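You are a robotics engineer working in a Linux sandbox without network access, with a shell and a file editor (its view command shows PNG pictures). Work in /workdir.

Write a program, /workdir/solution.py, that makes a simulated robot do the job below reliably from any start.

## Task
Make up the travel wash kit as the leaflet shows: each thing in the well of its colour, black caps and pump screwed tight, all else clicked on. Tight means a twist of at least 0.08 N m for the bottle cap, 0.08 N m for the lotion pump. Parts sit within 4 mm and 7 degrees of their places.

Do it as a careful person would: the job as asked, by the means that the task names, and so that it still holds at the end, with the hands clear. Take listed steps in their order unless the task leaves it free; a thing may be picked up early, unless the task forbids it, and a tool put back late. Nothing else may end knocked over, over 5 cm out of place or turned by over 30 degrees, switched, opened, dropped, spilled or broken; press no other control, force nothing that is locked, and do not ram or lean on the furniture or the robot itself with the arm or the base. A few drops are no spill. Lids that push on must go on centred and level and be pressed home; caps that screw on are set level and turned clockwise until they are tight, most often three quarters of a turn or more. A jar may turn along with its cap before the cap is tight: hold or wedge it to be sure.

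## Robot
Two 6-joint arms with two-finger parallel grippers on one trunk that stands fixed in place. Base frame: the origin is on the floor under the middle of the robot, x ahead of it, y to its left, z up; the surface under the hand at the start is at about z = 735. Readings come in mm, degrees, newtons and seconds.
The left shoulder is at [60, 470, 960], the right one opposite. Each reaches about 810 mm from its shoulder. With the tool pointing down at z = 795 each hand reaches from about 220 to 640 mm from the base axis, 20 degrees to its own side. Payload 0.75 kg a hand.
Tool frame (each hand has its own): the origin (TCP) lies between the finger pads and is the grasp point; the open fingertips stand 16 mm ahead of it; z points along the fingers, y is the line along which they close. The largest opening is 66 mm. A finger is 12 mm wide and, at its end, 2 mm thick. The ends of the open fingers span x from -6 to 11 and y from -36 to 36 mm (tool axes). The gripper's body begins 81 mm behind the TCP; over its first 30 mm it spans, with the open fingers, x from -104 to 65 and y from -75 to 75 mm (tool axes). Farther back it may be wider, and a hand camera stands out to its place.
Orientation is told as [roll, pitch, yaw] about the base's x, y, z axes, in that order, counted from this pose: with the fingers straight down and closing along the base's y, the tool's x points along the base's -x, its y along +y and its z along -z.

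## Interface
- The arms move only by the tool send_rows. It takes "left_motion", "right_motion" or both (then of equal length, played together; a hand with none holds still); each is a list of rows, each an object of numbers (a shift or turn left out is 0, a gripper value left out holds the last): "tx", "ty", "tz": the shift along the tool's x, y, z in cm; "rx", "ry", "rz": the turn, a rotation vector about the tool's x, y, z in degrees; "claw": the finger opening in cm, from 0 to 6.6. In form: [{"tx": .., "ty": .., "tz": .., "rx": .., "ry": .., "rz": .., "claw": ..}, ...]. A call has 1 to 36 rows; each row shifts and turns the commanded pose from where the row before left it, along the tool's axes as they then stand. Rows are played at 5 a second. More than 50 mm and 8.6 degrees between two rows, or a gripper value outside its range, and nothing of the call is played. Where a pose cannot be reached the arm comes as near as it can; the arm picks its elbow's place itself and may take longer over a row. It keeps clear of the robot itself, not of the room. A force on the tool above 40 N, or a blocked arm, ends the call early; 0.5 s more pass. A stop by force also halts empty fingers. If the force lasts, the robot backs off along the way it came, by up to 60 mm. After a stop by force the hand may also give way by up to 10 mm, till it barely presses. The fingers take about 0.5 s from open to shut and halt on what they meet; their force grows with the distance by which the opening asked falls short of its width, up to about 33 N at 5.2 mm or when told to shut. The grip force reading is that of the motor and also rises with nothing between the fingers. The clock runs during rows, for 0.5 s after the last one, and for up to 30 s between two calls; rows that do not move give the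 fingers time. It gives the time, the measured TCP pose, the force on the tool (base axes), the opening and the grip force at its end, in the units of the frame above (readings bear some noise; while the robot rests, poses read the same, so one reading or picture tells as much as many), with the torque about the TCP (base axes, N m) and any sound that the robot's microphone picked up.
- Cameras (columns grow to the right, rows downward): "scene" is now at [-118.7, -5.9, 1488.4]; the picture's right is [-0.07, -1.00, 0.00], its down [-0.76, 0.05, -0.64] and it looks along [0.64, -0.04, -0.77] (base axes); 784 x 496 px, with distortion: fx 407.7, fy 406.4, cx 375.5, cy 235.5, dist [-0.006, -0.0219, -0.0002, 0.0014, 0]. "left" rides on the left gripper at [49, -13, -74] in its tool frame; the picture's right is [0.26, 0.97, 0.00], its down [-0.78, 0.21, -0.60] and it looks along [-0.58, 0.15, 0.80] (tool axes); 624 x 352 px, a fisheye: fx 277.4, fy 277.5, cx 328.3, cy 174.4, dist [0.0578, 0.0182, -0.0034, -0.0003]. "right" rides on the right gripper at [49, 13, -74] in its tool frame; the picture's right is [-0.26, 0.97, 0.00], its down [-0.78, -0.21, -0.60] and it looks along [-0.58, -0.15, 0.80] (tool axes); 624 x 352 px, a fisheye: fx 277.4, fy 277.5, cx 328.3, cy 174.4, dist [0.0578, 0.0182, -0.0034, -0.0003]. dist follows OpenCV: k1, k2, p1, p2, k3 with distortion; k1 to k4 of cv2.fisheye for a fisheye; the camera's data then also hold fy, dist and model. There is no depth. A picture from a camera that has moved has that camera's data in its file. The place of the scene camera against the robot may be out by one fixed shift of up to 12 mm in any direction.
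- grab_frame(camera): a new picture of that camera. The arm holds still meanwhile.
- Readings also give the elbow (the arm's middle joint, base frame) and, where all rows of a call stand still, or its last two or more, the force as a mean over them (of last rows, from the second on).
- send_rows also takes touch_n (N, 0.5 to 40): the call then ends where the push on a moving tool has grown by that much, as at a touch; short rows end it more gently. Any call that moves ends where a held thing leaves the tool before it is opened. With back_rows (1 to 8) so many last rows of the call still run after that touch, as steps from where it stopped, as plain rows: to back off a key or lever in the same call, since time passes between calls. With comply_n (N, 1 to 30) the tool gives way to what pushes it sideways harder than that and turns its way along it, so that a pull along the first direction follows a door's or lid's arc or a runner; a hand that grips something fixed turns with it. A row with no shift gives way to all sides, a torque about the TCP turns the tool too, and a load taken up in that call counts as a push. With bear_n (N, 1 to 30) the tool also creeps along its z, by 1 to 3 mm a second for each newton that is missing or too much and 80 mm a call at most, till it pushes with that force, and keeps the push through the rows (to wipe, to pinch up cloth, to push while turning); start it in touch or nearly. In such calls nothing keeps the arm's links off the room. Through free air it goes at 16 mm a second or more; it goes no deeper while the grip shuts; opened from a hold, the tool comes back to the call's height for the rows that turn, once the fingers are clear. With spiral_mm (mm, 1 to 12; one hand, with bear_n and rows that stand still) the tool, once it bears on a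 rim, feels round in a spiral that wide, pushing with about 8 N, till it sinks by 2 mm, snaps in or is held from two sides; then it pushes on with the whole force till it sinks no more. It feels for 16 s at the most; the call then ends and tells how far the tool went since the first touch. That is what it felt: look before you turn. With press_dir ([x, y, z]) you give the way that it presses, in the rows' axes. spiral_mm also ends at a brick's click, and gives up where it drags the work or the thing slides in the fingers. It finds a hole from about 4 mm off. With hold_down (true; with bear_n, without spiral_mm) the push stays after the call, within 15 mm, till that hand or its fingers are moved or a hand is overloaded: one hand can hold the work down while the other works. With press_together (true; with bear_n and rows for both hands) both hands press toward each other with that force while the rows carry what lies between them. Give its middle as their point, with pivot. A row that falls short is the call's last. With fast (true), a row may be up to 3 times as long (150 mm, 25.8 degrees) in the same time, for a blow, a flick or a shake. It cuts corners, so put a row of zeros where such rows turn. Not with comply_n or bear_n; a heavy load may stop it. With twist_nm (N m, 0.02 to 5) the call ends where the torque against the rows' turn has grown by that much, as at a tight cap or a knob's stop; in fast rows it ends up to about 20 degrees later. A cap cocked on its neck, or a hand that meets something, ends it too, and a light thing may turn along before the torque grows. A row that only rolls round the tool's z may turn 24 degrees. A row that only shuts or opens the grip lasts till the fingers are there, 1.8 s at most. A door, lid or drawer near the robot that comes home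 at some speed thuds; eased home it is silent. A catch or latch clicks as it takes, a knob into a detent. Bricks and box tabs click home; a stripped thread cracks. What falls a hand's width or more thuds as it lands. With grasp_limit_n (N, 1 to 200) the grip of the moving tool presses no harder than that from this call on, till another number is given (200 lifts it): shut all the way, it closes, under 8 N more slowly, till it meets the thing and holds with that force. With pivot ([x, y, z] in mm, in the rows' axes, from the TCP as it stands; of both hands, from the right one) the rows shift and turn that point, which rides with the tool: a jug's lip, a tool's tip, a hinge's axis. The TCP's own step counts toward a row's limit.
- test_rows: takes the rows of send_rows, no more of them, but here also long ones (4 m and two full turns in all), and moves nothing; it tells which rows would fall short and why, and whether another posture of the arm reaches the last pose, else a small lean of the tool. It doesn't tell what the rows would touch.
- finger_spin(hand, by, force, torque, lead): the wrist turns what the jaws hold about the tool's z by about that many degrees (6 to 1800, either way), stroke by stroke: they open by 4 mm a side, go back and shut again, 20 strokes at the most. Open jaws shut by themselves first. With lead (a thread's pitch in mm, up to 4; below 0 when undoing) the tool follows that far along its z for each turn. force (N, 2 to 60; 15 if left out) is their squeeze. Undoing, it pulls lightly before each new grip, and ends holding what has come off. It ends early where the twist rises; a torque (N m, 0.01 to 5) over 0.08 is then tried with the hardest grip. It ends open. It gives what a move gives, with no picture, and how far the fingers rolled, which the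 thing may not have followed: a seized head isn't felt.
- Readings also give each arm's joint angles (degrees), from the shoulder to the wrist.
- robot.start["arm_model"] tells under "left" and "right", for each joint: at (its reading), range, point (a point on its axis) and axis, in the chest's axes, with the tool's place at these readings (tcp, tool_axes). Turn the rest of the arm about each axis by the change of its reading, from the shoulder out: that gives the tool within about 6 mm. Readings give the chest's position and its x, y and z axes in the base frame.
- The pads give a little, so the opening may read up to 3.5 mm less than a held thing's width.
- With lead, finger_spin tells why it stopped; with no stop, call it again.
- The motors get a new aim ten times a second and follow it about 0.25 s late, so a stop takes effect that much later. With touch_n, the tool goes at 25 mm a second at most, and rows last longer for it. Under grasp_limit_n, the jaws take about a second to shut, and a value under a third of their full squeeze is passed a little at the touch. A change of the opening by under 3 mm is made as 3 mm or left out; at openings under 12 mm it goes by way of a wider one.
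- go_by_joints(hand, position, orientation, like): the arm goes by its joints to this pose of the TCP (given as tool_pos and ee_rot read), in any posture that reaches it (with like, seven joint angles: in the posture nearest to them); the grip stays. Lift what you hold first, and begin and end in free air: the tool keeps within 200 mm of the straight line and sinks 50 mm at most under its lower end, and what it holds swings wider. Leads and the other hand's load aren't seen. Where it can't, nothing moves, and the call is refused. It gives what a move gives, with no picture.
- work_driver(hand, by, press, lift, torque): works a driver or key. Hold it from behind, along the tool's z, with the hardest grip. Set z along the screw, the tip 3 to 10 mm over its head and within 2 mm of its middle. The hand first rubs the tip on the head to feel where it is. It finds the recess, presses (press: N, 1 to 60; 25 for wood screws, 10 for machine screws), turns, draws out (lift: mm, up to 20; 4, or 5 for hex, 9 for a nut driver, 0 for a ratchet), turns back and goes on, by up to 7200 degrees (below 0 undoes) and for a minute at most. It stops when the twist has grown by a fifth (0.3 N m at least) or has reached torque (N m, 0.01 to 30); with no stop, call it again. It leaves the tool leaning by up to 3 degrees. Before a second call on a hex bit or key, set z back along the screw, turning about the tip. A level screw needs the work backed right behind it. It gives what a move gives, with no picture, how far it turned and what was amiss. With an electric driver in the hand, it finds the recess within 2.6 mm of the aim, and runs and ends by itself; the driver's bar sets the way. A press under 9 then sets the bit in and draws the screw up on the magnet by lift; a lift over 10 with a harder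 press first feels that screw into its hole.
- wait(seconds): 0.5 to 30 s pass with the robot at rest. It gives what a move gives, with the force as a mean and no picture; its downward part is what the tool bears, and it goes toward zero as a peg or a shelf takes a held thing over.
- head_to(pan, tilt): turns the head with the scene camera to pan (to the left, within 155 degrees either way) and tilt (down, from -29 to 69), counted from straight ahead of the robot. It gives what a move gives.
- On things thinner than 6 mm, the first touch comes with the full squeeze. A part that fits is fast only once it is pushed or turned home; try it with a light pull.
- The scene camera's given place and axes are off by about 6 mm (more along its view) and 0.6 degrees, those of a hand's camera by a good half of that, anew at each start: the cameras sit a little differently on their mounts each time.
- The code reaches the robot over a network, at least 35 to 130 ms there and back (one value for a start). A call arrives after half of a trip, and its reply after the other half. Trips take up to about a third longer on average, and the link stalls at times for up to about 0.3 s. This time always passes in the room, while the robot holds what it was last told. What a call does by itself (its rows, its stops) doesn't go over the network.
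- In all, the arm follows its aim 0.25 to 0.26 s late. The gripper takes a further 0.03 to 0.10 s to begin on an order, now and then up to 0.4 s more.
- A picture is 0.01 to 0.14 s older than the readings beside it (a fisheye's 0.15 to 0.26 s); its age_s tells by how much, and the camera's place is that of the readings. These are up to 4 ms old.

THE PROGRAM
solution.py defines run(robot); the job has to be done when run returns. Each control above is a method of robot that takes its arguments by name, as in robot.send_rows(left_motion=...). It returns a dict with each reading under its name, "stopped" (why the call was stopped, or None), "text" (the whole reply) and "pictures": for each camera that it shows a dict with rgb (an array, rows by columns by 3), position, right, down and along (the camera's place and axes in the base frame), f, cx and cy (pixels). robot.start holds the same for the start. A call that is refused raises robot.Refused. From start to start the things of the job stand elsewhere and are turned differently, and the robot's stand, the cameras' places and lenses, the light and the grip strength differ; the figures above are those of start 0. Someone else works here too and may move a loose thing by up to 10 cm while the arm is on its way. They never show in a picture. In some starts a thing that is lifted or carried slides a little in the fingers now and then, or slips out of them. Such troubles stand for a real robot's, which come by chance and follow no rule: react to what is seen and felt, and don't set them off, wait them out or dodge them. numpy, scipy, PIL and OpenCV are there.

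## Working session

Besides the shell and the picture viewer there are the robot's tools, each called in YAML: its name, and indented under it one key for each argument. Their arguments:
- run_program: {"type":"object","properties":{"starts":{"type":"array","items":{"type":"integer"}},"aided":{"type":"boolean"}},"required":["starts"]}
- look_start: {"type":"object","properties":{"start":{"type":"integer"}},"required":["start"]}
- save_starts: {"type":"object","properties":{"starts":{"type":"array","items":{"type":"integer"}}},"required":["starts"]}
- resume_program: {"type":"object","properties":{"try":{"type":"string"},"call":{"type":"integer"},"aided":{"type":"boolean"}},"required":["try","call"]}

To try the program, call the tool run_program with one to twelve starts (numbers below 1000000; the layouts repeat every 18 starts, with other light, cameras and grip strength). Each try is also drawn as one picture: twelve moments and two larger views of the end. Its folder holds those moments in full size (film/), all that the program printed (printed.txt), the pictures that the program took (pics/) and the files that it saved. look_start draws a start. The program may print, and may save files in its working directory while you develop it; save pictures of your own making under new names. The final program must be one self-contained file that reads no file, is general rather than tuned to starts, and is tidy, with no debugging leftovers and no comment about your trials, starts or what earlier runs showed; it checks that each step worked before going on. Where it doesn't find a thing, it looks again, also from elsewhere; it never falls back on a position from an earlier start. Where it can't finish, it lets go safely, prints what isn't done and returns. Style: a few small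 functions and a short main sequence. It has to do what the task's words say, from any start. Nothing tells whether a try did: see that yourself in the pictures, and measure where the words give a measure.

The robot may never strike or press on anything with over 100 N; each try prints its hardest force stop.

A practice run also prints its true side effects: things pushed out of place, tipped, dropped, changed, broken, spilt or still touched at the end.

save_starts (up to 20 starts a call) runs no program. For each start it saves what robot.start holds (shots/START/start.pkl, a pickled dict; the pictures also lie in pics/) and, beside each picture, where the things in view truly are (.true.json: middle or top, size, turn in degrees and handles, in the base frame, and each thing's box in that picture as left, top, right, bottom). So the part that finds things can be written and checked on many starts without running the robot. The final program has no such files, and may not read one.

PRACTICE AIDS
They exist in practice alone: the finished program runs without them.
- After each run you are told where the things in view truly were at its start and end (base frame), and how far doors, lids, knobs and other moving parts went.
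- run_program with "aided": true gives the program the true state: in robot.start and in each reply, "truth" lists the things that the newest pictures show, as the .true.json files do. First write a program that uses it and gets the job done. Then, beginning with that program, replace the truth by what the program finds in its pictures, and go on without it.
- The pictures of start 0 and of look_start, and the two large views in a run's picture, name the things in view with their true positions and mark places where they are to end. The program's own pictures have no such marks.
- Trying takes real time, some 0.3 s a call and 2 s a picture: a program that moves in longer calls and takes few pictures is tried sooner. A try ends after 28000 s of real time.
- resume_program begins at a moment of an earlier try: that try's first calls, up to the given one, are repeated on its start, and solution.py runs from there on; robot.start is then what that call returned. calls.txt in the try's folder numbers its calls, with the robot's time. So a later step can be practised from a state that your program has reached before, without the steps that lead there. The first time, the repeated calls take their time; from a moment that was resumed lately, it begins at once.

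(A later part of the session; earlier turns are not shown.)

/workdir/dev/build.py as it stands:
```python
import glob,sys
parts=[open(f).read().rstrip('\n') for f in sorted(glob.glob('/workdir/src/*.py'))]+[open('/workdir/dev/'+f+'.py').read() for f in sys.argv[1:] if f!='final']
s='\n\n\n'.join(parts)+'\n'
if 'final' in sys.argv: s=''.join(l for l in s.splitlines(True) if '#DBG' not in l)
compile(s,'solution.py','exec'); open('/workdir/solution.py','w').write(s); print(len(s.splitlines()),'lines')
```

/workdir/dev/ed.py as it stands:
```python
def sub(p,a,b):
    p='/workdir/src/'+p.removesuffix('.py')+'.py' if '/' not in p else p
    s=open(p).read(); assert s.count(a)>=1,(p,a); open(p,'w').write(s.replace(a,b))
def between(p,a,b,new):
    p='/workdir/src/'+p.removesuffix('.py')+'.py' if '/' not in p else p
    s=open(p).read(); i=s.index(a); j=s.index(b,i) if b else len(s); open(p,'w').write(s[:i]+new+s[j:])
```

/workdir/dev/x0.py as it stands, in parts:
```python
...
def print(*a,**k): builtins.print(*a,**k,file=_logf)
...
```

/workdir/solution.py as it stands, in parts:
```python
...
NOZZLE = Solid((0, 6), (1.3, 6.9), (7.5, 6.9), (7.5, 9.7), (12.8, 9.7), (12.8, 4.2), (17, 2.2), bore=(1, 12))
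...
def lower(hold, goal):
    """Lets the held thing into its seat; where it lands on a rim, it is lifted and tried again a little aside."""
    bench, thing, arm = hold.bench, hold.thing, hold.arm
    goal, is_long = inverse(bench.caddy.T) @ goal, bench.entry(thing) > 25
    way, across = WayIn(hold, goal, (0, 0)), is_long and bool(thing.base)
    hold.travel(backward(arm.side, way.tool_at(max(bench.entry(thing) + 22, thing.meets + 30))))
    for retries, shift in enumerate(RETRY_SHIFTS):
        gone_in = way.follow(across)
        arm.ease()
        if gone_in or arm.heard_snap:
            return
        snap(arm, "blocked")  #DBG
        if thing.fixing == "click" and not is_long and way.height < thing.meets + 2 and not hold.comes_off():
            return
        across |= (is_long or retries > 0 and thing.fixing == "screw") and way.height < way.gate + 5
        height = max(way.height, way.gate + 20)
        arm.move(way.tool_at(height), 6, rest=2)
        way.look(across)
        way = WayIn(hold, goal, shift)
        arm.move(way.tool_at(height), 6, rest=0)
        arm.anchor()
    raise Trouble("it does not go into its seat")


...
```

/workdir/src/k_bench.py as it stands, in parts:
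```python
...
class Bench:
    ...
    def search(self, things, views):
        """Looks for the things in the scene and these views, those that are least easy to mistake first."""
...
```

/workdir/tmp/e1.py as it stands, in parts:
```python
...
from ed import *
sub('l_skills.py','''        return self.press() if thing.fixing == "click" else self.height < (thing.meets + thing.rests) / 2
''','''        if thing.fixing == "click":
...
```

```bash
cd /workdir && python3 - <<'E'
import glob,re
for f in sorted(glob.glob('runs/0[23]*/log.txt')):
    L=open(f).read().split('\n'); name=None; last=None
    for i,l in enumerate(L):
        if l.startswith('====='): name=l[6:26]
        if 'down ' in l and ' err ' in l: last=l
        if 'PULL' in l:
            m=re.search(r'down (\S+).*?err \[(.*?)\]',last)
            print(f[5:18],name.ljust(22),m.group(1),m.group(2).split()[2],l.strip()[:18], 'blocked' in L[i-1] or 'blocked' in L[i-2])
E
cat src/j_plan.py
```

```text
028_start60/l toothbrush head t 20   1.6 9.39 PULL changed 0.0 6 True
028_start60/l brush cover t 2146.2   1.2 61.66 PULL changed nan 0 True
028_start62/l bottle nozzle t 593.   8.3 2.94 PULL changed 0.0 9 True
028_start63/l bottle nozzle t 693.   8.7 2.5 PULL changed 0.0 8 True
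028_start63/l toothbrush head t 22   1.8 7.79 PULL changed 0.0 3 True
028_start63/l brush cover t 2360.0   1.3 61.68 PULL changed nan 0 True
028_start63/l brush cover t 2360.0   1.4 61.64 PULL changed nan 0 True
028_start63/l brush cover t 2360.0   1.4 62.03 PULL changed nan 0 True
028_start63/l brush cover t 2360.0   1.3 61.43 PULL changed nan 0 True
028_start63/l brush cover t 2360.0   1.4 61.56 PULL changed nan 0 True
028_start63/l brush cover t 2360.0   1.3 61.36 PULL changed nan 0 True
028_start63/l brush cover t 2360.0   1.3 61.16 PULL changed nan 0 True
028_start63/l brush cover t 2360.0   1.3 61.38 PULL changed nan 0 True
028_start63/l brush cover t 2360.0   1.4 61.83 PULL changed nan 0 True
028_start63/l brush cover t 2360.0   1.3 61.19 PULL changed nan 0 True
028_start63/l brush cover t 2360.0   1.4 61.71 PULL changed nan 0 True
028_start63/l brush cover t 2360.0   1.3 61.13 PULL changed nan 0 True
028_start63/l brush cover t 2360.0   1.3 61.3 PULL changed nan 0 True
028_start63/l brush cover t 2360.0   2.0 61.39 PULL changed nan 0 True
028_start63/l brush cover t 2360.0   1.5 61.37 PULL changed nan 0 True
028_start64/l bottle nozzle t 541.   8.2 3.54 PULL changed 0.013 True
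028_start64/l bottle nozzle t 645.   8.0 4.22 PULL changed 0.0 9 True
028_start64/l pump cover t 1838.7    8.2 -0.72 PULL changed 0.534 True
028_start65/l toothbrush head t 18   1.6 9.67 PULL changed 0.0 6 True
028_start66/l bottle nozzle t 679.   7.9 3.95 PULL changed 0.0 9 True
028_start66/l toothbrush head t 22   1.7 8.28 PULL changed 0.0 5 True
028_start67/l bottle nozzle t 569.   9.0 3.4 PULL changed 0.0 9 True
028_start67/l toothbrush head t 22   1.2 9.22 PULL changed 0.0 4 True
028_start67/l brush cover t 2318.0   1.9 61.48 PULL changed nan 0 True
028_start67/l brush cover t 2318.0   1.9 61.52 PULL changed nan 0 True
028_start67/l brush cover t 2318.0   1.8 61.46 PULL changed nan 0 True
028_start67/l brush cover t 2318.0   1.2 61.53 PULL changed nan 0 True
028_start67/l brush cover t 2318.0   1.8 61.45 PULL changed nan 0 True
028_start67/l brush cover t 2318.0   1.9 61.2 PULL changed nan 0 True
028_start67/l brush cover t 2318.0   1.7 61.78 PULL changed nan 0 True
028_start67/l brush cover t 2318.0   1.2 62.02 PULL changed nan 0 True
028_start67/l brush cover t 2318.0   1.4 62.05 PULL changed nan 0 True
028_start67/l brush cover t 2318.0   1.1 61.92 PULL changed nan 0 True
028_start67/l brush cover t 2318.0   1.3 62.05 PULL changed nan 0 True
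028_start67/l brush cover t 2318.0   1.2 61.8 PULL changed nan 0 True
029_start69/l bottle nozzle t 758.   8.3 6.21 PULL changed 0.791 True
029_start69/l bottle nozzle t 758.   8.6 2.71 PULL changed 0.177 True
029_start70/l bottle nozzle t 661.   7.6 2.95 PULL changed 0.0 8 True
029_start70/l bottle nozzle t 774.   7.7 3.64 PULL changed 0.0 9 True
029_start72/l bottle nozzle t 685.   7.8 4.77 PULL changed 0.020 True
029_start73/l bottle nozzle t 841.   8.1 4.57 PULL changed 0.052 True
030_start75/l bottle nozzle t 634.   7.4 -1.43 PULL changed 0.0 6 True
030_start77/l toothbrush head t 20   1.7 10.74 PULL changed 0.0 7 True
030_start79/l bottle nozzle t 520.   7.9 3.87 PULL changed 0.010 True
030_start86/l bottle nozzle t 551.   7.9 3.45 PULL changed 0.0 8 True
030_start86/l toothbrush head t 22   1.4 10.29 PULL changed 0.0 7 True
030_start89/l bottle nozzle t 566.   8.5 3.36 PULL changed 0.032 True
030_start90/l toothbrush head t 21   1.3 9.82 PULL changed 0.0 5 True
030_start91/l bottle nozzle t 665.   7.7 3.9 PULL changed 0.0 9 True
031_start102/ bottle nozzle t 532.   8.1 3.4 PULL changed 0.0 8 True
031_start102/ bottle nozzle t 643.   8.6 3.25 PULL changed 0.0 9 True
031_start102/ toothbrush head t 22   1.6 9.29 PULL changed 0.0 5 True
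031_start103/ pump cover t 1839.8    8.5 -1.02 PULL changed 0.441 True
031_start105/ bottle nozzle t 615.   8.0 3.18 PULL changed 0.0 8 True
031_start109/ bottle nozzle t 695.   8.9 -1.79 PULL changed 0.0 6 True
031_start93/l toothbrush head t 20   1.5 9.04 PULL changed 0.0 6 True
031_start96/l toothbrush head t 20   1.8 9.77 PULL changed 0.145 True
031_start97/l bottle nozzle t 512.   8.1 3.6 PULL changed 0.0 8 True
031_start99/l bottle nozzle t 560.   9.0 3.47 PULL changed 0.012 True
032_start113/ bottle nozzle t 486.   2.0 -0.13 PULL changed 0.0 1 True
032_start113/ bottle nozzle t 486.   14.7 -2.63 PULL changed 0.0 7 False
032_start113/ toothbrush head t 28   8.3 -2.34 PULL changed 0.804 True
032_start113/ toothbrush head t 28   1.5 8.98 PULL changed 0.0 6 True
032_start121/ bottle nozzle t 654.   8.1 2.4 PULL changed 0.081 True
032_start123/ pump cover t 2307.5    0.5 10.49 PULL changed 0.526 True
032_start123/ pump cover t 2307.5    7.9 -1.62 PULL changed 0.527 True
032_start123/ toothbrush head t 36   1.2 11.81 PULL changed 0.741 True
032_start127/ bottle nozzle t 685.   7.5 2.11 PULL changed 0.073 True
032_start127/ pump cover t 1919.8    0.2 12.03 PULL changed 0.673 True
032_start127/ toothbrush head t 28   1.9 10.63 PULL changed 0.760 True
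033_start102/ bottle nozzle t 424.   8.1 3.48 PULL changed 0.0 8 True
033_start99/l bottle nozzle t 543.   7.6 3.47 PULL changed 0.0 8 True
034_start128/ pump cover t 1919.0    6.8 -3.48 PULL changed 0.439 True
034_start129/ bottle nozzle t 614.   7.7 2.67 PULL changed 0.0 8 True
034_start131/ bottle nozzle t 507.   7.6 3.45 PULL changed 0.0 7 True
034_start131/ bottle nozzle t 507.   12.7 -1.16 PULL changed 0.0 6 False
034_start133/ bottle nozzle t 609.   8.2 3.77 PULL changed 0.032 True
034_start134/ bottle nozzle t 655.   7.9 3.58 PULL changed 0.020 True
034_start135/ bottle nozzle t 595.   8.0 3.78 PULL changed 0.0 7 True
034_start136/ bottle nozzle t 576.   8.8 2.1 PULL changed 0.0 8 True
034_start137/ bottle nozzle t 678.   7.5 4.43 PULL changed 0.010 True
034_start137/ toothbrush head t 22   1.7 7.94 PULL changed 0.045 True
034_start137/ pot lid t 2590.1 cal   14.5 -0.26 PULL changed nan 0 False
034_start138/ bottle nozzle t 563.   8.0 2.28 PULL changed 0.0 8 True
034_start138/ bottle nozzle t 563.   6.9 -0.92 PULL changed 0.0 7 False
034_start138/ bottle nozzle t 941.   14.2 -2.21 PULL changed 0.014 False
034_start138/ pump cover t 2375.7    8.5 -0.26 PULL changed 0.555 True
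034_start138/ pump cover t 2375.7    7.9 -0.25 PULL changed 0.833 True
034_start138/ toothbrush head t 29   1.5 8.6 PULL changed 0.0 5 True
035_start140/ toothbrush head t 22   1.3 8.63 PULL changed 0.682 True
035_start143/ pump cover t 2206.3    8.4 -5.9 PULL changed 0.590 True
035_start144/ toothbrush head t 22   1.3 9.11 PULL changed 0.0 5 True
035_start145/ pump cover t 1892.7    8.8 0.31 PULL changed 0.825 True
035_start147/ toothbrush head t 22   1.3 9.74 PULL changed 0.0 5 True
035_start149/ toothbrush head t 20   1.4 7.99 PULL changed 0.017 True
035_start156/ pump cover t 1719.1    8.7 -0.16 PULL changed 0.608 True
035_start157/ bottle nozzle t 533.   7.7 3.13 PULL changed 0.010 True
035_start157/ bottle nozzle t 666.   8.0 3.51 PULL changed 0.0 9 True
# ---------------------------------------------------------------- choosing grips

@dataclass(eq=False)
class Grip:
    arm: Arm
    hand: np.ndarray  # the tool's pose in the thing's frame
    width: float
    opening: float
    on_flats: bool
    cost: float


def hand_poses(height, faces, leans):
    """Poses of the tool with the fingers on the z axis and the lower corner of their tips at this height."""
    return [pose((height + 4.9 * abs(R[2, 0]) - 5.3 * R[2, 2]) * Z - R @ FINGERTIP, R)
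            for R in itertools.starmap(hand_axes, itertools.product(faces, leans))]


def all_grips(arms, thing, spare=False):
    """The usual grips on the thing, and with spare the less good ones too."""
    leans, grips = range(-138, 139, 6) if thing.lies else range(0, 73, 6), []
    for arm, k, play in itertools.product(arms, range(len(thing.holds) if spare else 1), (15, 8)[:1 + spare]):
        width, height = thing.holds[k]
        faces = range(0, 360, 12) if thing.shape is HEAD else range(0, 180, 10 if k else 90) if thing.square else (0,)
        grips += [Grip(arm, hand, width, width + play, thing.square and not k, 3 * (k > 0) + 1.5 * (play < 15))
                  for hand in hand_poses(height, faces, leans)]
    return grips


def all_pushes(arms, thing):
    """The ways to set the fingertips on the thing from above."""
    width, height = thing.pushed or (0, thing.shape.high)
    hands = hand_poses(height, range(0, 360 // len(thing.alike), 12), range(0, 73, 6))
    return [Grip(arm, hand, width, max(width + 6, 30), False, 0) for arm in arms for hand in hands]


def posture_cost(q):
    """How awkward the arm is at these joint angles; inf if it can't work there."""
    _, shoulder, elbow, roll, bend, spin = np.moveaxis(q, -1, 0)
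    strains = np.maximum([(shoulder - 56) / 4, (58 - elbow) / 14, (26 - abs(bend)) / 8, abs(roll) / 90, abs(spin) / 140], 0)
    return np.where(within_reach(q) & (abs(bend) > 11) & (shoulder < 64), (strains ** 2).sum(0), np.inf)


def tool_costs(arm, tools, rise, width, obstacles):
    """What it costs to come to each of the tool poses along the fingers and to leave it upward; inf where that can't be."""
    series = np.stack([tools, shifted(tools, rise * Z), backed(tools, 25), backed(tools, 55)])
    cost = posture_cost(backward(arm.side, series, backward(arm.side, tools))).max(0)
    cost += (np.degrees(np.arccos(np.clip(-tools[..., 2, 2], -1, 1))) / 45) ** 2
    room = np.where(cost < 14, 25.0, -9)
    for poses in series:
        room[room > -4] = np.minimum(room[room > -4], hand_room(poses[room > -4], width, obstacles))
    return np.where(room > -4, cost + 14 * np.exp(-room / 5), np.inf)


def grip_costs(thing, grips, T, rise, obstacles):
    """For each grip that works at the thing's pose T: its cost, and the best of the poses that are alike to T."""
    alike, found = np.array([spun(T, angle) for angle in thing.alike]), {}
    for (arm, opening), some in itertools.groupby(grips, lambda grip: (grip.arm, grip.opening)):
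        some = list(some)
        costs = tool_costs(arm, alike @ np.array([grip.hand for grip in some])[:, None], rise, opening, obstacles)
        found |= {grip: (cost.min(), alike[cost.argmin()]) for grip, cost in zip(some, costs) if cost.min() < np.inf}
    return found


def cheapest(takes, puts):
    """The grip that suits both ends best: cost, grip, the thing's pose to take it by, its pose when put."""
    options = [(takes[g][0] + puts[g][0] + g.cost, g, takes[g][1], puts[g][1]) for g in takes if g in puts]
    return min(options, key=lambda option: option[0], default=(np.inf, None, None, None))


def free_spots(bench, obstacles, n=7):
    """Places on the bare table, some way apart, with the most room round them."""
    bare = sample(bench.scene.likeness["bare"], bench.scene.pixels(TABLE + TABLE_Z * Z)) > 0.5
    bare &= bench.ours & (TABLE[..., 1] > -340)
    room = np.min([CELL * cv2.distanceTransform(np.pad(bare, 1).astype(np.uint8), cv2.DIST_L2, 5)[1:-1, 1:-1] + 10,
                   *(thing.distance(TABLE + (TABLE_Z + 8) * Z) for thing in obstacles if thing not in FURNITURE)], axis=0)
    merit, spots = (np.minimum(room, 70) - 0.05 * np.linalg.norm(TABLE - [370, 0, 0], axis=2)) * (room > 38), []
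    while len(spots) < n and merit.max() > 0:
        spots.append(TABLE[np.unravel_index(merit.argmax(), merit.shape)])
        merit[np.linalg.norm(TABLE - spots[-1], axis=2) < 80] = 0
    return spots


def carries(bench, thing, spare):
    """The best first carry, first straight to the seat and then by way of each stop on the table."""
    obstacles, grips, rise = bench.obstacles(thing), all_grips(bench.arms, thing, spare), bench.entry(thing) + 30
    takes = grip_costs(thing, grips, thing.T, 50, obstacles)
    puts = grip_costs(thing, grips, bench.seat(thing), rise, obstacles)
    yield *cheapest(takes, puts), True
    if thing.shape is HEAD:  # it may face another way
        for yaw in range(30, 360, 30):
            cost, *carry = cheapest(takes, grip_costs(thing, list(takes), spun(bench.seat(thing), yaw), rise, obstacles))
            yield cost + 12, *carry, True
    if takes and puts and (thing.lies or thing.shape is not HEAD):
        best = {g for costs in (takes, puts) for g in sorted(costs, key=lambda g: costs[g][0] + g.cost)[:60]}
        upright = [spun(pose(TABLE_Z * Z), yaw) for yaw in range(0, 180 if thing.square else 1, 20)]
        ways = resting_poses(thing, 90)[::2] if thing.tilts[0] or tilt(thing.T) > 135 else upright
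        for spot, way in itertools.product(free_spots(bench, obstacles), ways):
            rests = grip_costs(thing, [g for g in grips if g in best], shifted(way, spot), 50, obstacles)
            first, second = cheapest(takes, rests), cheapest(rests, puts)
            yield first[0] + second[0] + 2, *first[1:], False


def plan_carry(bench, thing):
    """The next carry toward the thing's seat: the grip, where the thing goes, and whether that is the seat."""
    best = (np.inf,)
    for spare in (False, True):
        for option in carries(bench, thing, spare):
            best = min(best, option, key=lambda o: o[0])
            if option[-1] and best[0] < 7 + 2 * thing.lies:
                break
        if best[0] < 11:
            break
    if best[0] == np.inf:
        raise Trouble("no grip reaches both it and its place")
    print("  plan", thing.name, round(best[0], 1), best[1].arm.side, round(180 - tilt(best[1].hand)), "w", best[1].width, best[1].opening, round(heading(best[2][:3, 0])), round(heading(best[3][:3, 0])), best[3][:3, 3], best[4])  #DBG
    _, grip, thing.T, goal, final = best
    return grip, goal, final


def plan_push(bench, thing):
    """The best way to set the fingertips on the thing where it is."""
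    costs = grip_costs(thing, all_pushes(bench.arms, thing), thing.T, 0, bench.obstacles(thing))
    if not costs:
        raise Trouble("no hand has room to push it")
    _, grip, thing.T, _ = cheapest(costs, costs)
    return grip


def corner_holds(bench, arm):
    """For some leans, the best pose of the tool in which this arm bears on its corner of the caddy, with its cost."""
    corner = bench.caddy.T @ pose([-101 if arm.side == "left" else 101, -53, 0])
    for lean in range(15, 61, 15):
        tools = corner @ np.array(hand_poses(0, range(0, 360, 10), [lean]))
        costs = tool_costs(arm, tools, 20, 0, bench.obstacles())
        if costs.min() < np.inf:
            yield costs.min(), tools[costs.argmin()]


def stroke_options(arm, thing, obstacles):
    """The ways in which the arm can turn the thing: merit, grip, the spin at which a stroke begins and how far it goes."""
    spins = np.arange(-180, 300, 6)
    for grip in all_grips([arm], thing):
        tools = np.array([spun(pose(thing.T[:3, 3]), spin) for spin in spins]) @ grip.hand
        costs = tool_costs(arm, tools, 0, grip.opening, obstacles)
        costs[1:][abs(np.diff(backward(arm.side, tools), axis=0)).max(1) > 20] = np.inf
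        for steps in range(5, 17):
            windows = np.lib.stride_tricks.sliding_window_view(costs, steps + 1)
            merit = steps / (8 + windows.mean(1) + windows.max(1))
            yield merit.max(), grip, spins[merit.argmax() + steps], 6 * steps


def plan_strokes(bench, thing):
    """Which arm holds the caddy and in which pose, and how the other one turns the thing."""
    options = []
    for arm, helper in itertools.permutations(bench.arms):
        for cost, tool in corner_holds(bench, helper):
            ways = stroke_options(arm, thing, bench.obstacles(thing) + arm_at(helper.side, tool, 0))
            options += [(merit / (1 + cost / 40), helper, tool, *strokes) for merit, *strokes in ways if merit]
    if not options:
        raise Trouble("no hand has room to turn it")
    best = max(options, key=lambda option: option[0])  #DBG
    print("  strokes", best[3].arm.side, round(180 - tilt(best[3].hand)), int(best[4]), best[5], "helper", round(180 - tilt(best[2])), round(best[0], 2))  #DBG
    return max(options, key=lambda option: option[0])[1:]
```

```bash
cd /workdir && for n in "toothbrush head" "brush cover" "pot lid" "pump cover" "bottle cap" "lotion pump"; do echo "== $n"; grep -h "INSPECT $n" runs/035*/log.txt | sed 's/  */ /g' | cut -d' ' -f5- | tr '\n' '|' | cut -c1-1500; echo; done
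```

```text
== toothbrush head
True [0.14 0.09 1.52] 2.1|True [-0.14 -0.36 2.32] 2.7|True [-0.03 0.15 0. ] 1.0|True [-0.29 0.04 0.58] 3.1|True [-0.03 0.07 0.38] 1.5|True [-0.05 -0.18 5.21] 2.6|True [0.32 0.29 1.62] 1.7|True [-0.19 0.08 1.13] 2.4|True [-0.01 -0.02 0.58] 2.2|True [0.1 0.01 4.66] 1.6|True [0.06 0.4 1.53] 0.7|True [-0.28 -0.02 5.96] 1.0|True [0.04 0.11 0.18] 0.6|True [-0.06 -0. 0.38] 2.8|True [-0.47 0.29 0.72] 1.8|True [ 0.49 -0.02 0.77] 1.9|

== brush cover
True [-0.26 -0.06 0.27] 1.8|True [-0.73 0.45 -1.01] 2.2|True [-0.47 0.14 -0.83] 2.2|True [-0.41 0.01 -0.3 ] 0.5|True [-0.37 0.03 -0.31] 0.3|True [-0.47 0.11 -0.57] 0.3|True [-0.51 0.06 -0.28] 0.6|True [-0.44 0.04 -0.44] 0.1|True [-0.33 0.03 -0.54] 0.5|True [ 0.13 -0.56 -0.2 ] 1.4|True [ 0.13 -0.69 -0.21] 1.5|True [-0.03 -0.53 0.07] 0.1|True [-0.05 -0.49 0.06] 0.5|True [-0.13 -0.09 -0.69] 1.2|True [-0.2 -0.16 -0.41] 0.9|True [-0.23 -0.38 0.37] 0.9|True [-0.03 -0.67 -0.72] 1.0|True [-0.03 -0.71 -0.63] 0.7|True [ 0.31 -0.15 0.28] 1.0|True [ 0.38 -0.25 0.22] 0.9|True [ 0.3 -0.03 0.68] 0.9|True [ 0.24 -0.09 0.73] 1.0|True [ 0.22 -0.23 0.07] 0.7|True [ 0.16 -0.16 -0.12] 0.3|True [ 0.17 -0.21 1.17] 0.4|True [ 0.38 -0.09 0.21] 0.4|True [ 0.07 -0.12 0.79] 0.4|

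== pot lid
True [ 0.07 -0.11 -0.31] 0.3|True [-0.05 -0.07 -0.29] 0.9|True [ 0.17 -0.08 -0.32] 0.2|True [ 0.05 0.09 -0.36] 0.7|True [ 0.23 -0.36 -0.18] 0.2|True [-0.04 0.52 -0.38] 0.6|True [ 0.23 -0.24 -0.07] 0.2|True [-0.05 0.58 -0.36] 0.6|True [-0.05 -0.11 0.07] 1.1|True [-0.24 0.74 -0.02] 1.3|True [ 0.12 -0.14 -0.03] 0.9|True [-0.2 0.83 -0.06] 1.0|True [ 0.11 -0.44 0.16] 0.3|True [ 0.01 -0.18 1.13] 1.3|True [-0.35 0.66 -0.37] 1.3|True [ 0.19 -0.4 0.03] 0.5|True [-0.2 0.73 -0.4 ] 1.3|True [ 0.14 -0.34 -0.12] 0.4|True [-0.01 -0.09 -0.28] 0.9|True [ 0.26 -0.27 -0.21] 0.3|True [-0.01 -0.02 -0.3 ] 0.8|True [0.03 0.09 0.15] 0.7|True [ 0.22 -0.4 -0.13] 0.8|True [-0.01 0.14 0.18] 0.6|True [ 0.31 -0.13 -0.27] 0.7|True [ 0.09 -0.16 -0.07] 0.9|True [-0.32 0.58 -0.44] 1.1|True [ 0.06 -0.12 0.01] 0.9|True [-0.13 0.64 -0.41] 1.2|True [ 0. -0.1 -0.35] 0.1|True [ 0.05 -0.35 -0.28] 0.6|True [ 0.04 -0.14 -0.43] 0.3|True [ 0.23 -0.42 -0.35] 0.6|True [ 0.42 -0.51 0.13] 1.1|True [ 0.15 -0.36 -0.4 ] 1.2|True [ 0.49 -0.33 0.04] 1.0|True [ 0.24 -0.24 -0.37] 1.3|True [ 0.07 -0.11 0.08] 0.6|True [-0. 0.24 -0.09] 0.1|True [0.02 0.07 0.01] 0.3|True [ 0.01 0.27 -0.05] 0.2|True [ 0.46 -0.27 0.65] 0.5|True [ 0. 0. -0.57] 1.4|True [ 0.5 -0.25 0.49] 0.9|True [ 0.06 0.1 -0.4 ] 1.2|True [ 0.14 0.11 -0.17] 0.9|True [-0.44 1.46 0.18] 1.4|True [ 0.07 0.16 -0.04] 0.5|True [-0.33 1.61 0.08] 1.5|

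== pump cover
True [ 0.36 -0.11 -0.16] 1.2|True [ 0.13 0.1 -0.13] 1.3|True [ 0.27 0.23 -0.19] 1.3|True [0.27 0.01 0.19] 1.1|True [ 0.28 0.42 -0.11] 0.8|True [ 0.18 0.32 -0.14] 1.3|True [-0. 0. -1.09] 0.9|True [-0.06 0.17 -1.07] 0.9|True [ 0.3 0.21 -0.19] 1.1|True [0.12 0.37 0.01] 1.2|True [ 0.16 0.1 -0.02] 0.9|True [ 0.25 -0.04 0.05] 1.0|True [ 0.28 0.1 -0.2 ] 0.9|True [ 0.23 0.17 -0.22] 1.0|True [ 0.22 0.41 -0.24] 1.2|True [ 0.34 0.43 -0.17] 1.5|True [ 0.42 0.08 -0.25] 1.3|True [ 0.2 0.19 -0.54] 0.8|True [ 0.37 -0.01 -0.21] 0.9|True [ 0.24 0.19 -0.29] 1.1|True [ 0.41 -0.04 -0.08] 1.5|True [ 0.28 0.02 -0.27] 1.6|True [ 0.34 0.12 -0.12] 1.0|True [ 0.26 0.21 -0.16] 1.2|

== bottle cap
True [0.64 0.33 7.16] 1.1|True [0.11 0.08 0.35] 0.6|True [ 0.3 -0.11 6.97] 0.4|True [ 0.25 -0.02 0.24] 0.6|True [0.14 0.22 0.36] 0.4|True [ 0.26 -0.15 0.44] 0.5|True [0.3 0.04 7.4 ] 0.3|True [0.26 0. 0.43] 0.7|True [ 0.29 -0.12 7.25] 0.4|True [ 0.25 -0.08 0.5 ] 0.6|True [0.2 0.09 0.53] 0.7|True [ 0.05 -0.16 -0.08] 0.4|True [0.33 0.06 7.1 ] 1.0|True [0.19 0.05 0.14] 0.5|True [0.41 0.2 7.39] 1.1|True [ 0.19 -0.14 0.18] 0.4|True [0.32 0.17 0.15] 0.6|True [ 0.25 -0.05 0.09] 0.1|True [0.26 0.31 6.7 ] 0.6|True [ 0.49 -0.15 0.63] 1.2|True [0.71 0.2 7.21] 1.5|True [ 0.47 -0.13 0.29] 0.7|True [0.68 0.01 0.02] 1.0|True [ 0.23 -0.1 0. ] 0.8|True [0.18 0.47 7.23] 1.1|True [0.18 0.11 0.47] 0.8|True [0.35 0.01 7.15] 0.8|True [ 0.4 -0.14 0.15] 0.8|True [0.27 0.2 0.49] 0.7|True [0.44 0.03 0.45] 0.7|True [0.44 0.23 7.24] 0.9|True [ 0.25 -0.1 0.27] 0.8|True [0.22 0.34 7.44] 1.0|True [0.16 0.1 0.35] 0.5|True [ 0.63 -0.11 0.25] 0.8|True [0.21 0.01 0.1 ] 0.6|True [0.34 0.17 7.38] 0.6|True [0.23 0.13 0.4 ] 0.6|True [0.4 0.22 7.07] 0.6|True [ 0.07 0.19 -0.47] 0.1|True [ 0.47 -0.25 -0.21] 0.4|True [ 0.21 -0.03 -0.29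] 0.3|True [0.19 0.39 7.23] 0.8|True [0.35 0.1 0.24] 1.3|True [0.35 0.22 7.1 ] 1.4|True [0.38 0.19 0.45] 1.4|True [0.27 0.15 0.38] 0.8|True [0.34 0.01 0.03] 0.7|True [0.1 0.48 6.88] 0.6|True [-0.31 1.13 -0.23] 1.1|True [0.35 0.1 7.21] 0.7|True [0.48 0.03 0.48] 1.0|True [ 0.12 0.06 -0.05] 0.2|True [ 0.31 -0.23 0.38] 0.3|True [ 0.32 -0.01 7.24] 1.1|True [-0.19 0.66 0.21] 0.8|True [ 0.32 -0.

== lotion pump
True [ 0.3 -0. 7.06] 1.2|True [ 0.11 -0.24 -0.87] 1.5|True [0.08 0.15 5.99] 1.8|True [-0.38 0.56 -1.52] 1.7|True [-0.21 0.78 6.27] 0.6|True [ 0.19 -0.16 -0.44] 0.6|True [ 0.16 -0.04 6.59] 0.6|True [ 0.12 -0.09 -0.7 ] 0.2|True [ 0.3 -0.47 6.52] 1.5|True [ 0.04 -0.23 -0.51] 2.2|True [ 0.03 -0.01 6.83] 2.0|True [ 0.19 -0.05 0.04] 1.7|True [ 0.13 -0.18 6.27] 0.5|True [ 0.38 -0.16 -0.69] 0.5|True [ 0.29 -0.09 7.28] 1.1|True [0.05 0.06 0. ] 0.9|True [0.14 0.22 6.47] 1.1|True [ 0.03 -0.23 -1.1 ] 1.1|True [0.3 0.06 6.54] 0.9|True [ 0. 0.01 -0.65] 1.2|True [0.37 0.04 6.6 ] 1.3|True [-0.28 0.13 -0.4 ] 1.5|True [ 0.16 -0.06 6.74] 1.8|True [ 0.12 -0.39 -0.21] 1.6|
```

```bash
cd /workdir && cp -r src tmp/src_run035 && python3 - <<'E'
import sys; sys.path.insert(0,'dev')
from ed import sub
sub('l_skills','''        if gone_in or arm.heard_snap:
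            return
''','''        sticks_in_neck = thing.shape is NOZZLE and 2 < way.height < 5
        if gone_in or sticks_in_neck or arm.heard_snap:
            return
''')
E
python3 dev/build.py final && python3 dev/lint.py; wc solution.py; sed -n 1,480p solution.py
```

```text
2126 lines
unused globals []
attrs only stored set()
longest functions [(33, 'fit'), (27, 'find_edges'), (26, 'screw'), (23, 'kit'), (22, 'put_in'), (22, 'lower'), (22, 'free_path'), (22, 'assemble')]
lines >120: 18 >130: 0
  2126  13336 103181 solution.py
"""Makes up the travel wash kit in the order of its leaflet.

Lengths are in mm, angles in degrees, forces in N; poses are 4 x 4 matrices in the base frame.
"""
import collections
import contextlib
import copy
import functools
import itertools
from dataclasses import dataclass, replace

import cv2
import numpy as np
from scipy.optimize import least_squares
from scipy.spatial.transform import Rotation

TABLE_Z = 735.0
X, Y, Z = np.eye(3)
inverse = np.linalg.inv


# ---------------------------------------------------------------- poses

def pose(p=(0, 0, 0), R=np.eye(3)):
    T = np.eye(4)
    T[:3, :3], T[:3, 3] = R, p
    return T


def turn(axis, angle):
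    x, y, z = axis
    K = np.array([[0, -z, y], [z, 0, -x], [-y, x, 0]])
    a = np.radians(angle)
    return np.eye(3) + np.sin(a) * K + (1 - np.cos(a)) * K @ K


def from_rotvec(v):
    angle = np.linalg.norm(v)
    return turn(v / angle, angle) if angle > 1e-9 else np.eye(3)


def to_rotvec(R):
    return np.degrees(Rotation.from_matrix(R).as_rotvec())


def apply(T, points):
    return np.asarray(points, float) @ T[:3, :3].T + T[:3, 3]


def shifted(T, by):
    return pose(by) @ T


def spun(T, angle):
    return T @ pose(R=turn(Z, angle))


def backed(T, by):
    return T @ pose(-by * Z)


def nudged(T, step):
    """T shifted by step[:3] and turned about its own origin by step[3:], both in its own axes."""
    return T @ pose(step[:3], from_rotvec(np.asarray(step[3:6], float)))


def between(A, B, share):
    R = A[:3, :3] @ from_rotvec(to_rotvec(A[:3, :3].T @ B[:3, :3]) * share)
    return pose(A[:3, 3] + share * (B[:3, 3] - A[:3, 3]), R)


def unit(v):
    return v / (np.linalg.norm(v, axis=-1, keepdims=True) + 1e-12)


def heading(v):
    return np.degrees(np.arctan2(v[1], v[0]))


def tilt(T):
    return np.degrees(np.arccos(np.clip(T[2, 2], -1, 1)))


def gap(A, B):
    return np.linalg.norm(A[:3, 3] - B[:3, 3])


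# ---------------------------------------------------------------- arm kinematics

SHOULDER = {"left": np.array([60.0, 470, 960]), "right": np.array([60.0, -470, 960])}
UPPER_ARM, FOREARM, HAND, ELBOW_SET = 305.85, 300.05, 199.65, 11.24
JOINT_LOW = np.array([-170, -100, 26, -168, -100, -170])
JOINT_HIGH = np.array([170, 66, 174, 168, 120, 170])
DOWN = np.diag([-1.0, 1, -1])


def hand_axes(yaw, lean=0.0):
    """Tool axes with the fingers leaning from straight down toward the heading yaw."""
    return turn(Z, yaw) @ turn(Y, -lean) @ DOWN


def chain(side, q):
    """The tool's pose, and a point on and the direction of each joint's axis."""
    waist = turn(Z, q[0])
    elbow = SHOULDER[side] + waist @ turn(Y, q[1] + ELBOW_SET)[:, 2] * UPPER_ARM
    forearm = waist @ turn(Y, q[1] + q[2]) @ turn(Z, q[3])
    wrist = elbow + forearm[:, 2] * FOREARM
    R = forearm @ turn(Y, q[4]) @ turn(Z, q[5])
    points = np.array([SHOULDER[side], SHOULDER[side], elbow, wrist, wrist, wrist])
    axes = np.array([Z, waist[:, 1], waist[:, 1], forearm[:, 2], forearm[:, 1], R[:, 2]])
    return pose(wrist + R[:, 2] * HAND, R), points, axes


def forward(side, q):
    return chain(side, q)[0]


def backward(side, T, near=np.zeros(6)):
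    """Joint angles for tool poses, with the forearm's roll nearest to that in near; NaN where out of reach."""
    wrist = T[..., :3, 3] - T[..., :3, 2] * HAND - SHOULDER[side]
    d = np.linalg.norm(wrist, axis=-1)
    d = np.where((60 < d) & (d < UPPER_ARM + FOREARM), d, np.nan)
    waist, slope = np.arctan2(wrist[..., 1], wrist[..., 0]), np.arccos(wrist[..., 2] / d)
    upper = slope - np.arccos((UPPER_ARM ** 2 + d * d - FOREARM ** 2) / (2 * UPPER_ARM * d)) - np.radians(ELBOW_SET)
    fore = slope + np.arccos((FOREARM ** 2 + d * d - UPPER_ARM ** 2) / (2 * FOREARM * d))
    (cw, cf), (sw, sf) = np.cos([waist, fore]), np.sin([waist, fore])
    forearm = np.stack([cw * cf, sw * cf, -sf, -sw, cw, 0 * d, cw * sf, sw * sf, cf], -1).reshape(*d.shape, 3, 3)
    M = np.moveaxis(forearm @ T[..., :3, :3], (-2, -1), (0, 1))
    rolls = [abs(np.degrees(np.arctan2(s * M[1, 2], s * M[0, 2])) - near[..., 3]) for s in (1, -1)]
    s = np.where(rolls[0] <= rolls[1], 1, -1)
    return np.degrees(np.stack([waist, upper, fore - upper, np.arctan2(s * M[1, 2], s * M[0, 2]),
                                s * np.arccos(np.clip(M[2, 2], -1, 1)), np.arctan2(s * M[2, 1], -s * M[2, 0])], -1))


def within_reach(q):
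    return ((q > JOINT_LOW) & (q < JOINT_HIGH)).all(-1)


def joint_torques(side, q, force, at):
    """Torques (N m) that make the arm push with this force at this point."""
    _, points, axes = chain(side, q)
    return np.cross(axes, at - points) @ force / 1000


def weight_torques(side, q):
    """Torques (N m) of a kilogram in the middle of each link."""
    T, points, _ = chain(side, q)
    middles = (points[1:4] + [points[2], points[3], T[:3, 3]]) / 2
    return sum(joint_torques(side, q, -9.81 * Z, m) * (np.arange(6) < n) for m, n in zip(middles, (2, 3, 6)))


# ---------------------------------------------------------------- pictures

HUES = [  # toward red and toward yellow-green, against the caddy's grey
    ("wood", 0.29, 0.19), ("beige", 0.16, 0.2), ("grey", 0.02, 0.02), ("green", -0.15, 0.33), ("orange", 0.58, 0.3),
    ("purple", 0.04, -0.32), ("purple", 0.03, -0.18), ("yellow", 0.48, 0.46), ("blue", -0.33, -0.28),
    ("teal", -0.5, 0.05), ("teal", -0.25, 0.02), ("pink", 0.41, -0.08)]


def picture_pose(picture):
    axes = np.column_stack([picture["right"], picture["down"], picture["along"]])
    return pose(picture["position"], Rotation.from_matrix(axes).as_matrix())


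class View:
    """A picture with its lens and the pose T of its camera."""

    def __init__(self, picture, grey=(1, 1, 1)):
        self.rgb = cv2.GaussianBlur(np.asarray(picture["rgb"], np.float32), (0, 0), 0.6)
        self.T = picture_pose(picture)
        self.focal = np.array([picture["f"], picture["fy"]])
        self.centre = np.array([picture["cx"], picture["cy"]])
        self.dist = np.array(picture["dist"], float)
        self.fisheye = picture["model"] == "fisheye"
        self.clear = np.ones(self.rgb.shape[:2], np.float32)
        self.grey = grey

    @property
    def eye(self):
        return self.T[:3, 3]

    def pixels(self, points):
        return self.project((points - self.eye) @ self.T[:3, :3])

    def project(self, local):
        k = self.dist
        if self.fisheye:
            r = np.hypot(local[..., 0], local[..., 1]) + 1e-9
            a = np.arctan2(r, local[..., 2])
            s = np.minimum(a * a, 2.5)
            xy = local[..., :2] * (a * (1 + s * (k[0] + s * (k[1] + s * (k[2] + s * k[3])))) / r)[..., None]
        else:
            depth = np.maximum(local[..., 2], 1.0)
            x, y = local[..., 0] / depth, local[..., 1] / depth
            s = np.minimum(x * x + y * y, 2.0)
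            grow = 1 + s * (k[0] + s * (k[1] + s * k[4]))
            xy = np.stack([x * grow + 2 * k[2] * x * y + k[3] * (s + 2 * x * x),
                           y * grow + 2 * k[3] * x * y + k[2] * (s + 2 * y * y)], -1)
        return xy * self.focal + self.centre

    def sees(self, points):
        return sample(self.clear, self.pixels(points)) > 0.99

    def likeness(self):
        """For each colour, a map of how much the pixels look like it."""
        rgb = (np.minimum(self.rgb / self.grey, 250 / np.max(self.grey)) * np.mean(self.grey) + 6).astype(np.float32)
        r, g, b = cv2.split(rgb / rgb.max(2, keepdims=True))
        near = collections.defaultdict(float)
        for name, u, v in HUES:
            near[name] += np.exp(-((r - (g + b) / 2 - u) ** 2 + (0.866 * (g - b) - v) ** 2) / 0.015)
        maps = {name: value / (sum(near.values()) + 1e-4) for name, value in near.items()}
        light, ratio = rgb.mean(2), 1.0  # the ratio is the brightness against that of the wood near by
        for _ in range(2):
            wood = (maps["wood"] + maps["beige"]) * self.clear * (ratio > 0.5) + 1e-6
            ratio = light * spread_out(wood) / spread_out(wood * light)
        black = np.maximum(maps["grey"] * ramp(ratio, 0.9, 0.65), ramp(ratio, 0.5, 0.38))
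        return maps | {"black": black, "white": maps["grey"] * ramp(ratio, 1.0, 1.3),
                       "pale": (maps["grey"] + maps["teal"] + maps["blue"]) * ramp(ratio, 0.55, 0.8),
                       "bare": (maps["wood"] + maps["beige"]) * (1 - black)}

    def paint(self, image, points, value):
        """Fills the convex hull of the points in an image."""
        uv = np.clip(self.pixels(points), -2000, 2000).astype(np.int32)
        cv2.fillConvexPoly(image, cv2.convexHull(uv), value)


def ramp(values, none, full):
    return np.clip((values - none) / (full - none), 0, 1)


def spread_out(image):
    return cv2.GaussianBlur(image, (0, 0), 9) + 0.1 * cv2.GaussianBlur(image, (0, 0), 30)


def sample(image, uv):
    """Interpolated values at pixel positions of any shape; 0 outside the image."""
    flat = uv.reshape(-1, 2).astype(np.float32)
    padded = np.vstack([flat, np.zeros((512 - len(flat) % 512, 2), np.float32)]).reshape(-1, 512, 2)
    values = cv2.remap(image, padded, None, cv2.INTER_LINEAR).reshape(-1, *image.shape[2:])
    return values[:len(flat)].reshape(uv.shape[:-1] + image.shape[2:])


# ---------------------------------------------------------------- fitting a model's edges to a picture

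def find_edges(view, edges, reach, likeness=None):
    """Looks across each edge (point, direction, outward normal) for the step in the picture.

    Returns where it lies, the normal in the picture, whether the place is in sight and whether a step
    was found. With likeness, a map of the model's colour, only steps with that colour inside count.
    """
    points, along, outward = edges[:, 0], edges[:, 1], edges[:, 2]
    uv = view.pixels(points)
    tangent = unit(view.pixels(points + 0.2 * along) - uv)
    normal = tangent[:, ::-1] * [1, -1]
    normal *= np.where(np.sum(normal * (view.pixels(points + 0.2 * outward) - uv), 1) < 0, -1, 1)[:, None]
    offsets = np.arange(-reach - 2, reach + 2.01, 0.5)
    across = uv[:, None] + offsets[:, None] * normal[:, None]
    profile = sum(sample(view.rgb, across + k * tangent[:, None]) for k in (-1, 0, 1)) / 3
    step = np.linalg.norm(profile[:, 4:] - profile[:, :-4], axis=2)
    across, offsets = across[:, 2:-2], offsets[2:-2]
    peak = np.zeros(step.shape, bool)
    peak[:, 1:-1] = (step[:, 1:-1] >= step[:, 2:]) & (step[:, 1:-1] >= step[:, :-2]) & (step[:, 1:-1] > 5)
    score = peak * np.sqrt(step) * np.exp(-0.5 * (offsets / reach) ** 2) * (sample(view.clear, across) > 0.99)
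    if likeness is not None:
        inside, outside = (sample(likeness, across + k * normal[:, None]) for k in (-2, 2))
        score *= (inside > 0.15) * (inside + np.maximum(inside - outside, 0))
    best = np.clip(score.argmax(1), 1, len(offsets) - 2)
    a, b, c = (step[np.arange(len(best)), best + k] for k in (-1, 0, 1))
    offset = offsets[best] + np.clip(0.25 * (a - c) / np.minimum(a - 2 * b + c, -1e-6), -0.5, 0.5)
    in_sight = sample(view.clear, uv) > 0.99
    return uv + offset[:, None] * normal, normal, in_sight, in_sight & (score.max(1) > 0)


def unblocked(view, points, blockers):
    """Which of the points no other thing hides."""
    rays = points[:, None] + unit(view.eye - points)[:, None] * np.arange(1, 100, 4)[:, None]
    free = np.ones(len(points), bool)
    for thing in blockers:
        if len(points) and thing.distance(rays[::9, ::3]).min() < 25:
            free &= thing.distance(rays).min(1) > 1.5
    return free


def robust_fit(errors, spread, scale, start):
    """The parameters that bring errors(parameters) to zero, in spite of outliers, with a prior spread."""
    free = np.flatnonzero(spread)
    x = np.array(start, float)
    for k in range(8):
        r = errors(x)
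        if k % 4 == 0:
            J = np.column_stack([(errors(x + 0.01 * np.eye(len(x))[i]) - r) / 0.01 for i in free])
        weight = 1 / (1 + (r / scale) ** 2) / max(scale, 0.7) ** 2
        prior = np.asarray(spread, float)[free] ** -2
        x[free] -= np.linalg.solve(J.T @ (J * weight[:, None]) + np.diag(prior), J.T @ (r * weight) + prior * x[free])
    return x


def fit(views, outline, prior, spread, reaches=(6, 4, 3, 2), colour=None, blockers=(), start=None):
    """The pose at which outline(eye) lies on the pictures' edges, and the share and number of points found.

    spread tells how far the pose may be from prior along and about its own axes; 0 holds it. Edges may
    seem to lie a little farther out than they do, and earlier pictures a little off the last one.
    """
    step = np.eye(4) if start is None else inverse(prior) @ start
    x = np.r_[step[:3, 3], to_rotvec(step[:3, :3]), np.zeros(1 + 2 * len(views))]
    spread = np.r_[spread, 0.15, [0.4] * (2 * len(views) - 2), 0, 0]
    x, share, count = x * (spread > 0), 0.0, 0
    for reach in reaches:
        T, matches, weights, in_sight = nudged(prior, x), [], [], 0
        for k, view in enumerate(views):
            edges = outline(apply(inverse(T), view.eye))
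            edges = edges[unblocked(view, apply(T, edges[:, 0]), blockers)]
            if len(edges):
                likeness = view.likeness[colour] if colour else None
                uv, normal, seen, found = find_edges(view, placed(T, edges), reach, likeness)
                matches.append((view, edges[found, 0], uv[found], normal[found], 7 + 2 * k))
                weights.extend(np.linalg.norm(edges[found, 2], axis=1))
                in_sight += np.linalg.norm(edges[seen, 2], axis=1).sum()
        if len(weights) < 8:
            return prior, 0.0, 0

        def errors(x):
            T = nudged(prior, x)
            return np.concatenate([np.sum((view.pixels(apply(T, points)) + x[k:k + 2] - uv) * normal, 1) + x[6]
                                   for view, points, uv, normal, k in matches])

        x = robust_fit(errors, spread, reach / 5, x)
        agree = np.abs(errors(x)) < 1.0
        share, count = agree @ weights / in_sight, agree.sum()
    return nudged(prior, x), share, count


def worth(fitted):
    return fitted[1] * fitted[2] / (fitted[2] + 10)


def best_fit(fits, enough=1.0):
    """The best of the fits, or the first that is good enough."""
    tried = []
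    for fitted in fits:
        tried.append(fitted)
        if worth(fitted) > enough:
            break
    return max(tried, key=worth)


def placed(T, edges):
    moved = edges @ T[:3, :3].T
    moved[:, 0] += T[:3, 3]
    return moved


def line_edges(a, b, outward, step=4.0):
    n = max(2, round(np.linalg.norm(b - a) / step) + 1)
    return np.array([[a + s * (b - a), unit(b - a), outward] for s in np.linspace(0, 1, n)])


def rectangle_edges(centre, half, corner, axes=(X, Y)):
    sides = [(s * half[i] * axes[i] + centre, (half[1 - i] - corner) * axes[1 - i], s * axes[i])
             for i in (0, 1) for s in (1, -1)]
    return np.vstack([line_edges(middle - run, middle + run, out) for middle, run, out in sides])


def circle_edges(centre, radius, n=24):
    out = np.array([turn(Z, 360 * k / n)[:, 0] for k in range(n)])
    return np.stack([centre + radius * out, np.cross(Z, out), out], 1)


# ---------------------------------------------------------------- the caddy
# Its frame lies in the middle of its top: x to the right, y away from the robot.

CADDY_HALF, CADDY_HEIGHT = np.array([115.0, 65.0]), 32.0
WELLS = {  # colour: x, y, half width, y of its colour bar, the bar's colour against the caddy's grey
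    "green": (-66, 34, 17.55, 6.25, (0.45, 0.9, 0.45)), "orange": (0, 34, 17.55, 6.25, (1.4, 0.8, 0.4)),
    "purple": (66, 34, 17.55, 6.25, (0.8, 0.5, 1.0)), "yellow": (-80, -29, 19.5, -56.7, (1.4, 1.15, 0.45)),
    "blue": (-24, -29, 19.5, -56.7, (0.35, 0.5, 1.0)), "teal": (32, -29, 10.4, -56.7, (0.3, 0.9, 0.85)),
    "pink": (82, -29, 10.4, -56.7, (1.4, 0.7, 0.85))}


def caddy_edges():
    edges = [rectangle_edges(0 * X, CADDY_HALF, 3)]
    for x, y, half, bar_y, _ in WELLS.values():
        middle = np.array([x, y, 0.0])
        edges.append(rectangle_edges(middle, (half, half), 5) if y > 0 else circle_edges(middle, half))
        edges.append(rectangle_edges(np.array([x, bar_y, 0.0]), (11.9, 3.4), 2.5))
    return np.vstack(edges)


CADDY_EDGES = caddy_edges()


def plane_grid(half, step):
    x, y = np.meshgrid(np.arange(-half[0], half[0] + 0.1, step), np.arange(-half[1], half[1] + 0.1, step))
    return np.stack([x, y, 0 * x], -1)


def caddy_picture(grid):
    x, y = grid[..., 0], grid[..., 1]
    picture = np.ones(grid.shape, np.float32)
    for wx, wy, half, bar_y, colour in WELLS.values():
        picture[(np.maximum(abs(x - wx), abs(y - wy)) if wy > 0 else np.hypot(x - wx, y - wy)) < half] = 0.45
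        picture[(abs(x - wx) < 12) & (abs(y - bar_y) < 3.5)] = colour
    return picture


def details(picture):
    """What is left of a picture without its brightness, its colour cast and its broad shadows."""
    log = np.log(picture + 0.15 * np.median(picture) + 1e-3).astype(np.float32)
    fine = cv2.GaussianBlur(log, (0, 0), 1.0) - cv2.GaussianBlur(log, (0, 0), 5.0)
    return np.clip(2 * fine - fine.mean(2, keepdims=True), -0.4, 0.4)


def search_caddy(view, around, margin, yaws, scales):
    """The caddy's rough pose, from matching its top against the picture seen from above."""
    model = details(caddy_picture(plane_grid(CADDY_HALF, 2.0)))
    grid = plane_grid(CADDY_HALF + margin, 2.0)
    best = (-1.0, around)
    for yaw, scale in itertools.product(yaws, scales):
        T = pose(view.eye + (around[:3, 3] - view.eye) * scale, around[:3, :3] @ turn(Z, yaw))
        uv = view.pixels(apply(T, grid))
        seen = cv2.erode(sample(view.clear, uv), np.ones((5, 5)))[..., None]
        match = cv2.matchTemplate(details(sample(view.rgb, uv)) * seen, model, cv2.TM_CCORR)
        _, score, _, (column, row) = cv2.minMaxLoc(match)
        if score > best[0]:
            best = (score, T @ pose(np.r_[2.0 * np.array([column, row]) - margin, 0]))
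    return best[1]


def fit_caddy(view, guess, spread=(8, 8, 8, 5, 5, 5), reaches=(6, 4, 3, 2), blockers=()):
    return fit([view], lambda eye: CADDY_EDGES, guess, spread, reaches, blockers=blockers)


def caddy_grey(view, caddy):
    """The colour that the camera gives to the caddy's grey top."""
    points = apply(caddy, plane_grid(CADDY_HALF - 5, 4.0))
    return np.median(sample(view.rgb, view.pixels(points))[view.sees(points)], 0)


# ---------------------------------------------------------------- the fingers
# Given for the finger on the tool's +y side, with y counted from its gripping face.

FINGERTIP = np.array([3.4, 0, 11.2])  # the point of the tool's frame at which things are held
FINGER_PIECES = [
    [(-1.6, 0, 16.5), (8.3, 0, 16.5), (8.3, 1.6, 16.5), (-1.6, 1.6, 16.5), (-19.8, 5, -35.8), (14, 5, -36),
     (19.2, 24, -36), (-12.6, 24, -36)],
    [(-19.8, 5, -35.8), (-25.6, 7, -55), (-22.6, 8, -61), (-12.6, 30, -61), (14.4, 5, -34), (19.4, 25, -35),
     (19.4, 8, -81), (19.4, 34, -81), (-5.6, 8, -81)],
    [(x, y, z) for x, z in ((13.4, -34), (20.4, -38), (24.4, -45), (25, -52), (22, -59), (13.4, -61)) for y in (5.5, 32)]]


def finger_points(points, width, side):
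    return (np.array(points, float) + [0, width / 2, 0]) * [1, side, 1]


def finger_edges(width):
    lines = [((-2.6, 0.19, 13.2), (-19.73, 4.95, -35.8), -X), ((8.9, 2.86, 13.2), (15.96, 17.59, -21.1), X),
             ((0.9, 0, 16.35), (5.9, 0, 16.45), Z)]
    return np.vstack([line_edges(*finger_points([a, b], width, side), out, 2.5)
                      for a, b, out in lines for side in (1, -1)])


def hide_fingers(view, tool, width):
    """Marks what the fingers and the rim of the fisheye hide."""
    hidden = np.zeros(view.rgb.shape[:2], np.uint8)
    for piece, side in itertools.product(FINGER_PIECES, (1, -1)):
        corners = apply(tool, finger_points(piece, width, side))
        view.paint(hidden, np.linspace(corners[:, None], corners[None], 5).reshape(-1, 3), 1)
    rows, columns = np.indices(hidden.shape)
    hidden[np.hypot(columns - view.centre[0], rows - view.centre[1]) > 1.09 * view.focal[0]] = 1
    hidden[[0, -1]] = hidden[:, [0, -1]] = 1
    view.clear = 1 - cv2.dilate(hidden, np.ones((5, 5))).astype(np.float32)


# ---------------------------------------------------------------- shapes

class Solid:
    """A stack of rings (z, half width[, corner radius[, half depth, shift along y]]) with a bore (radius, floor z)."""

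    def __init__(self, *rings, bore=None):
```

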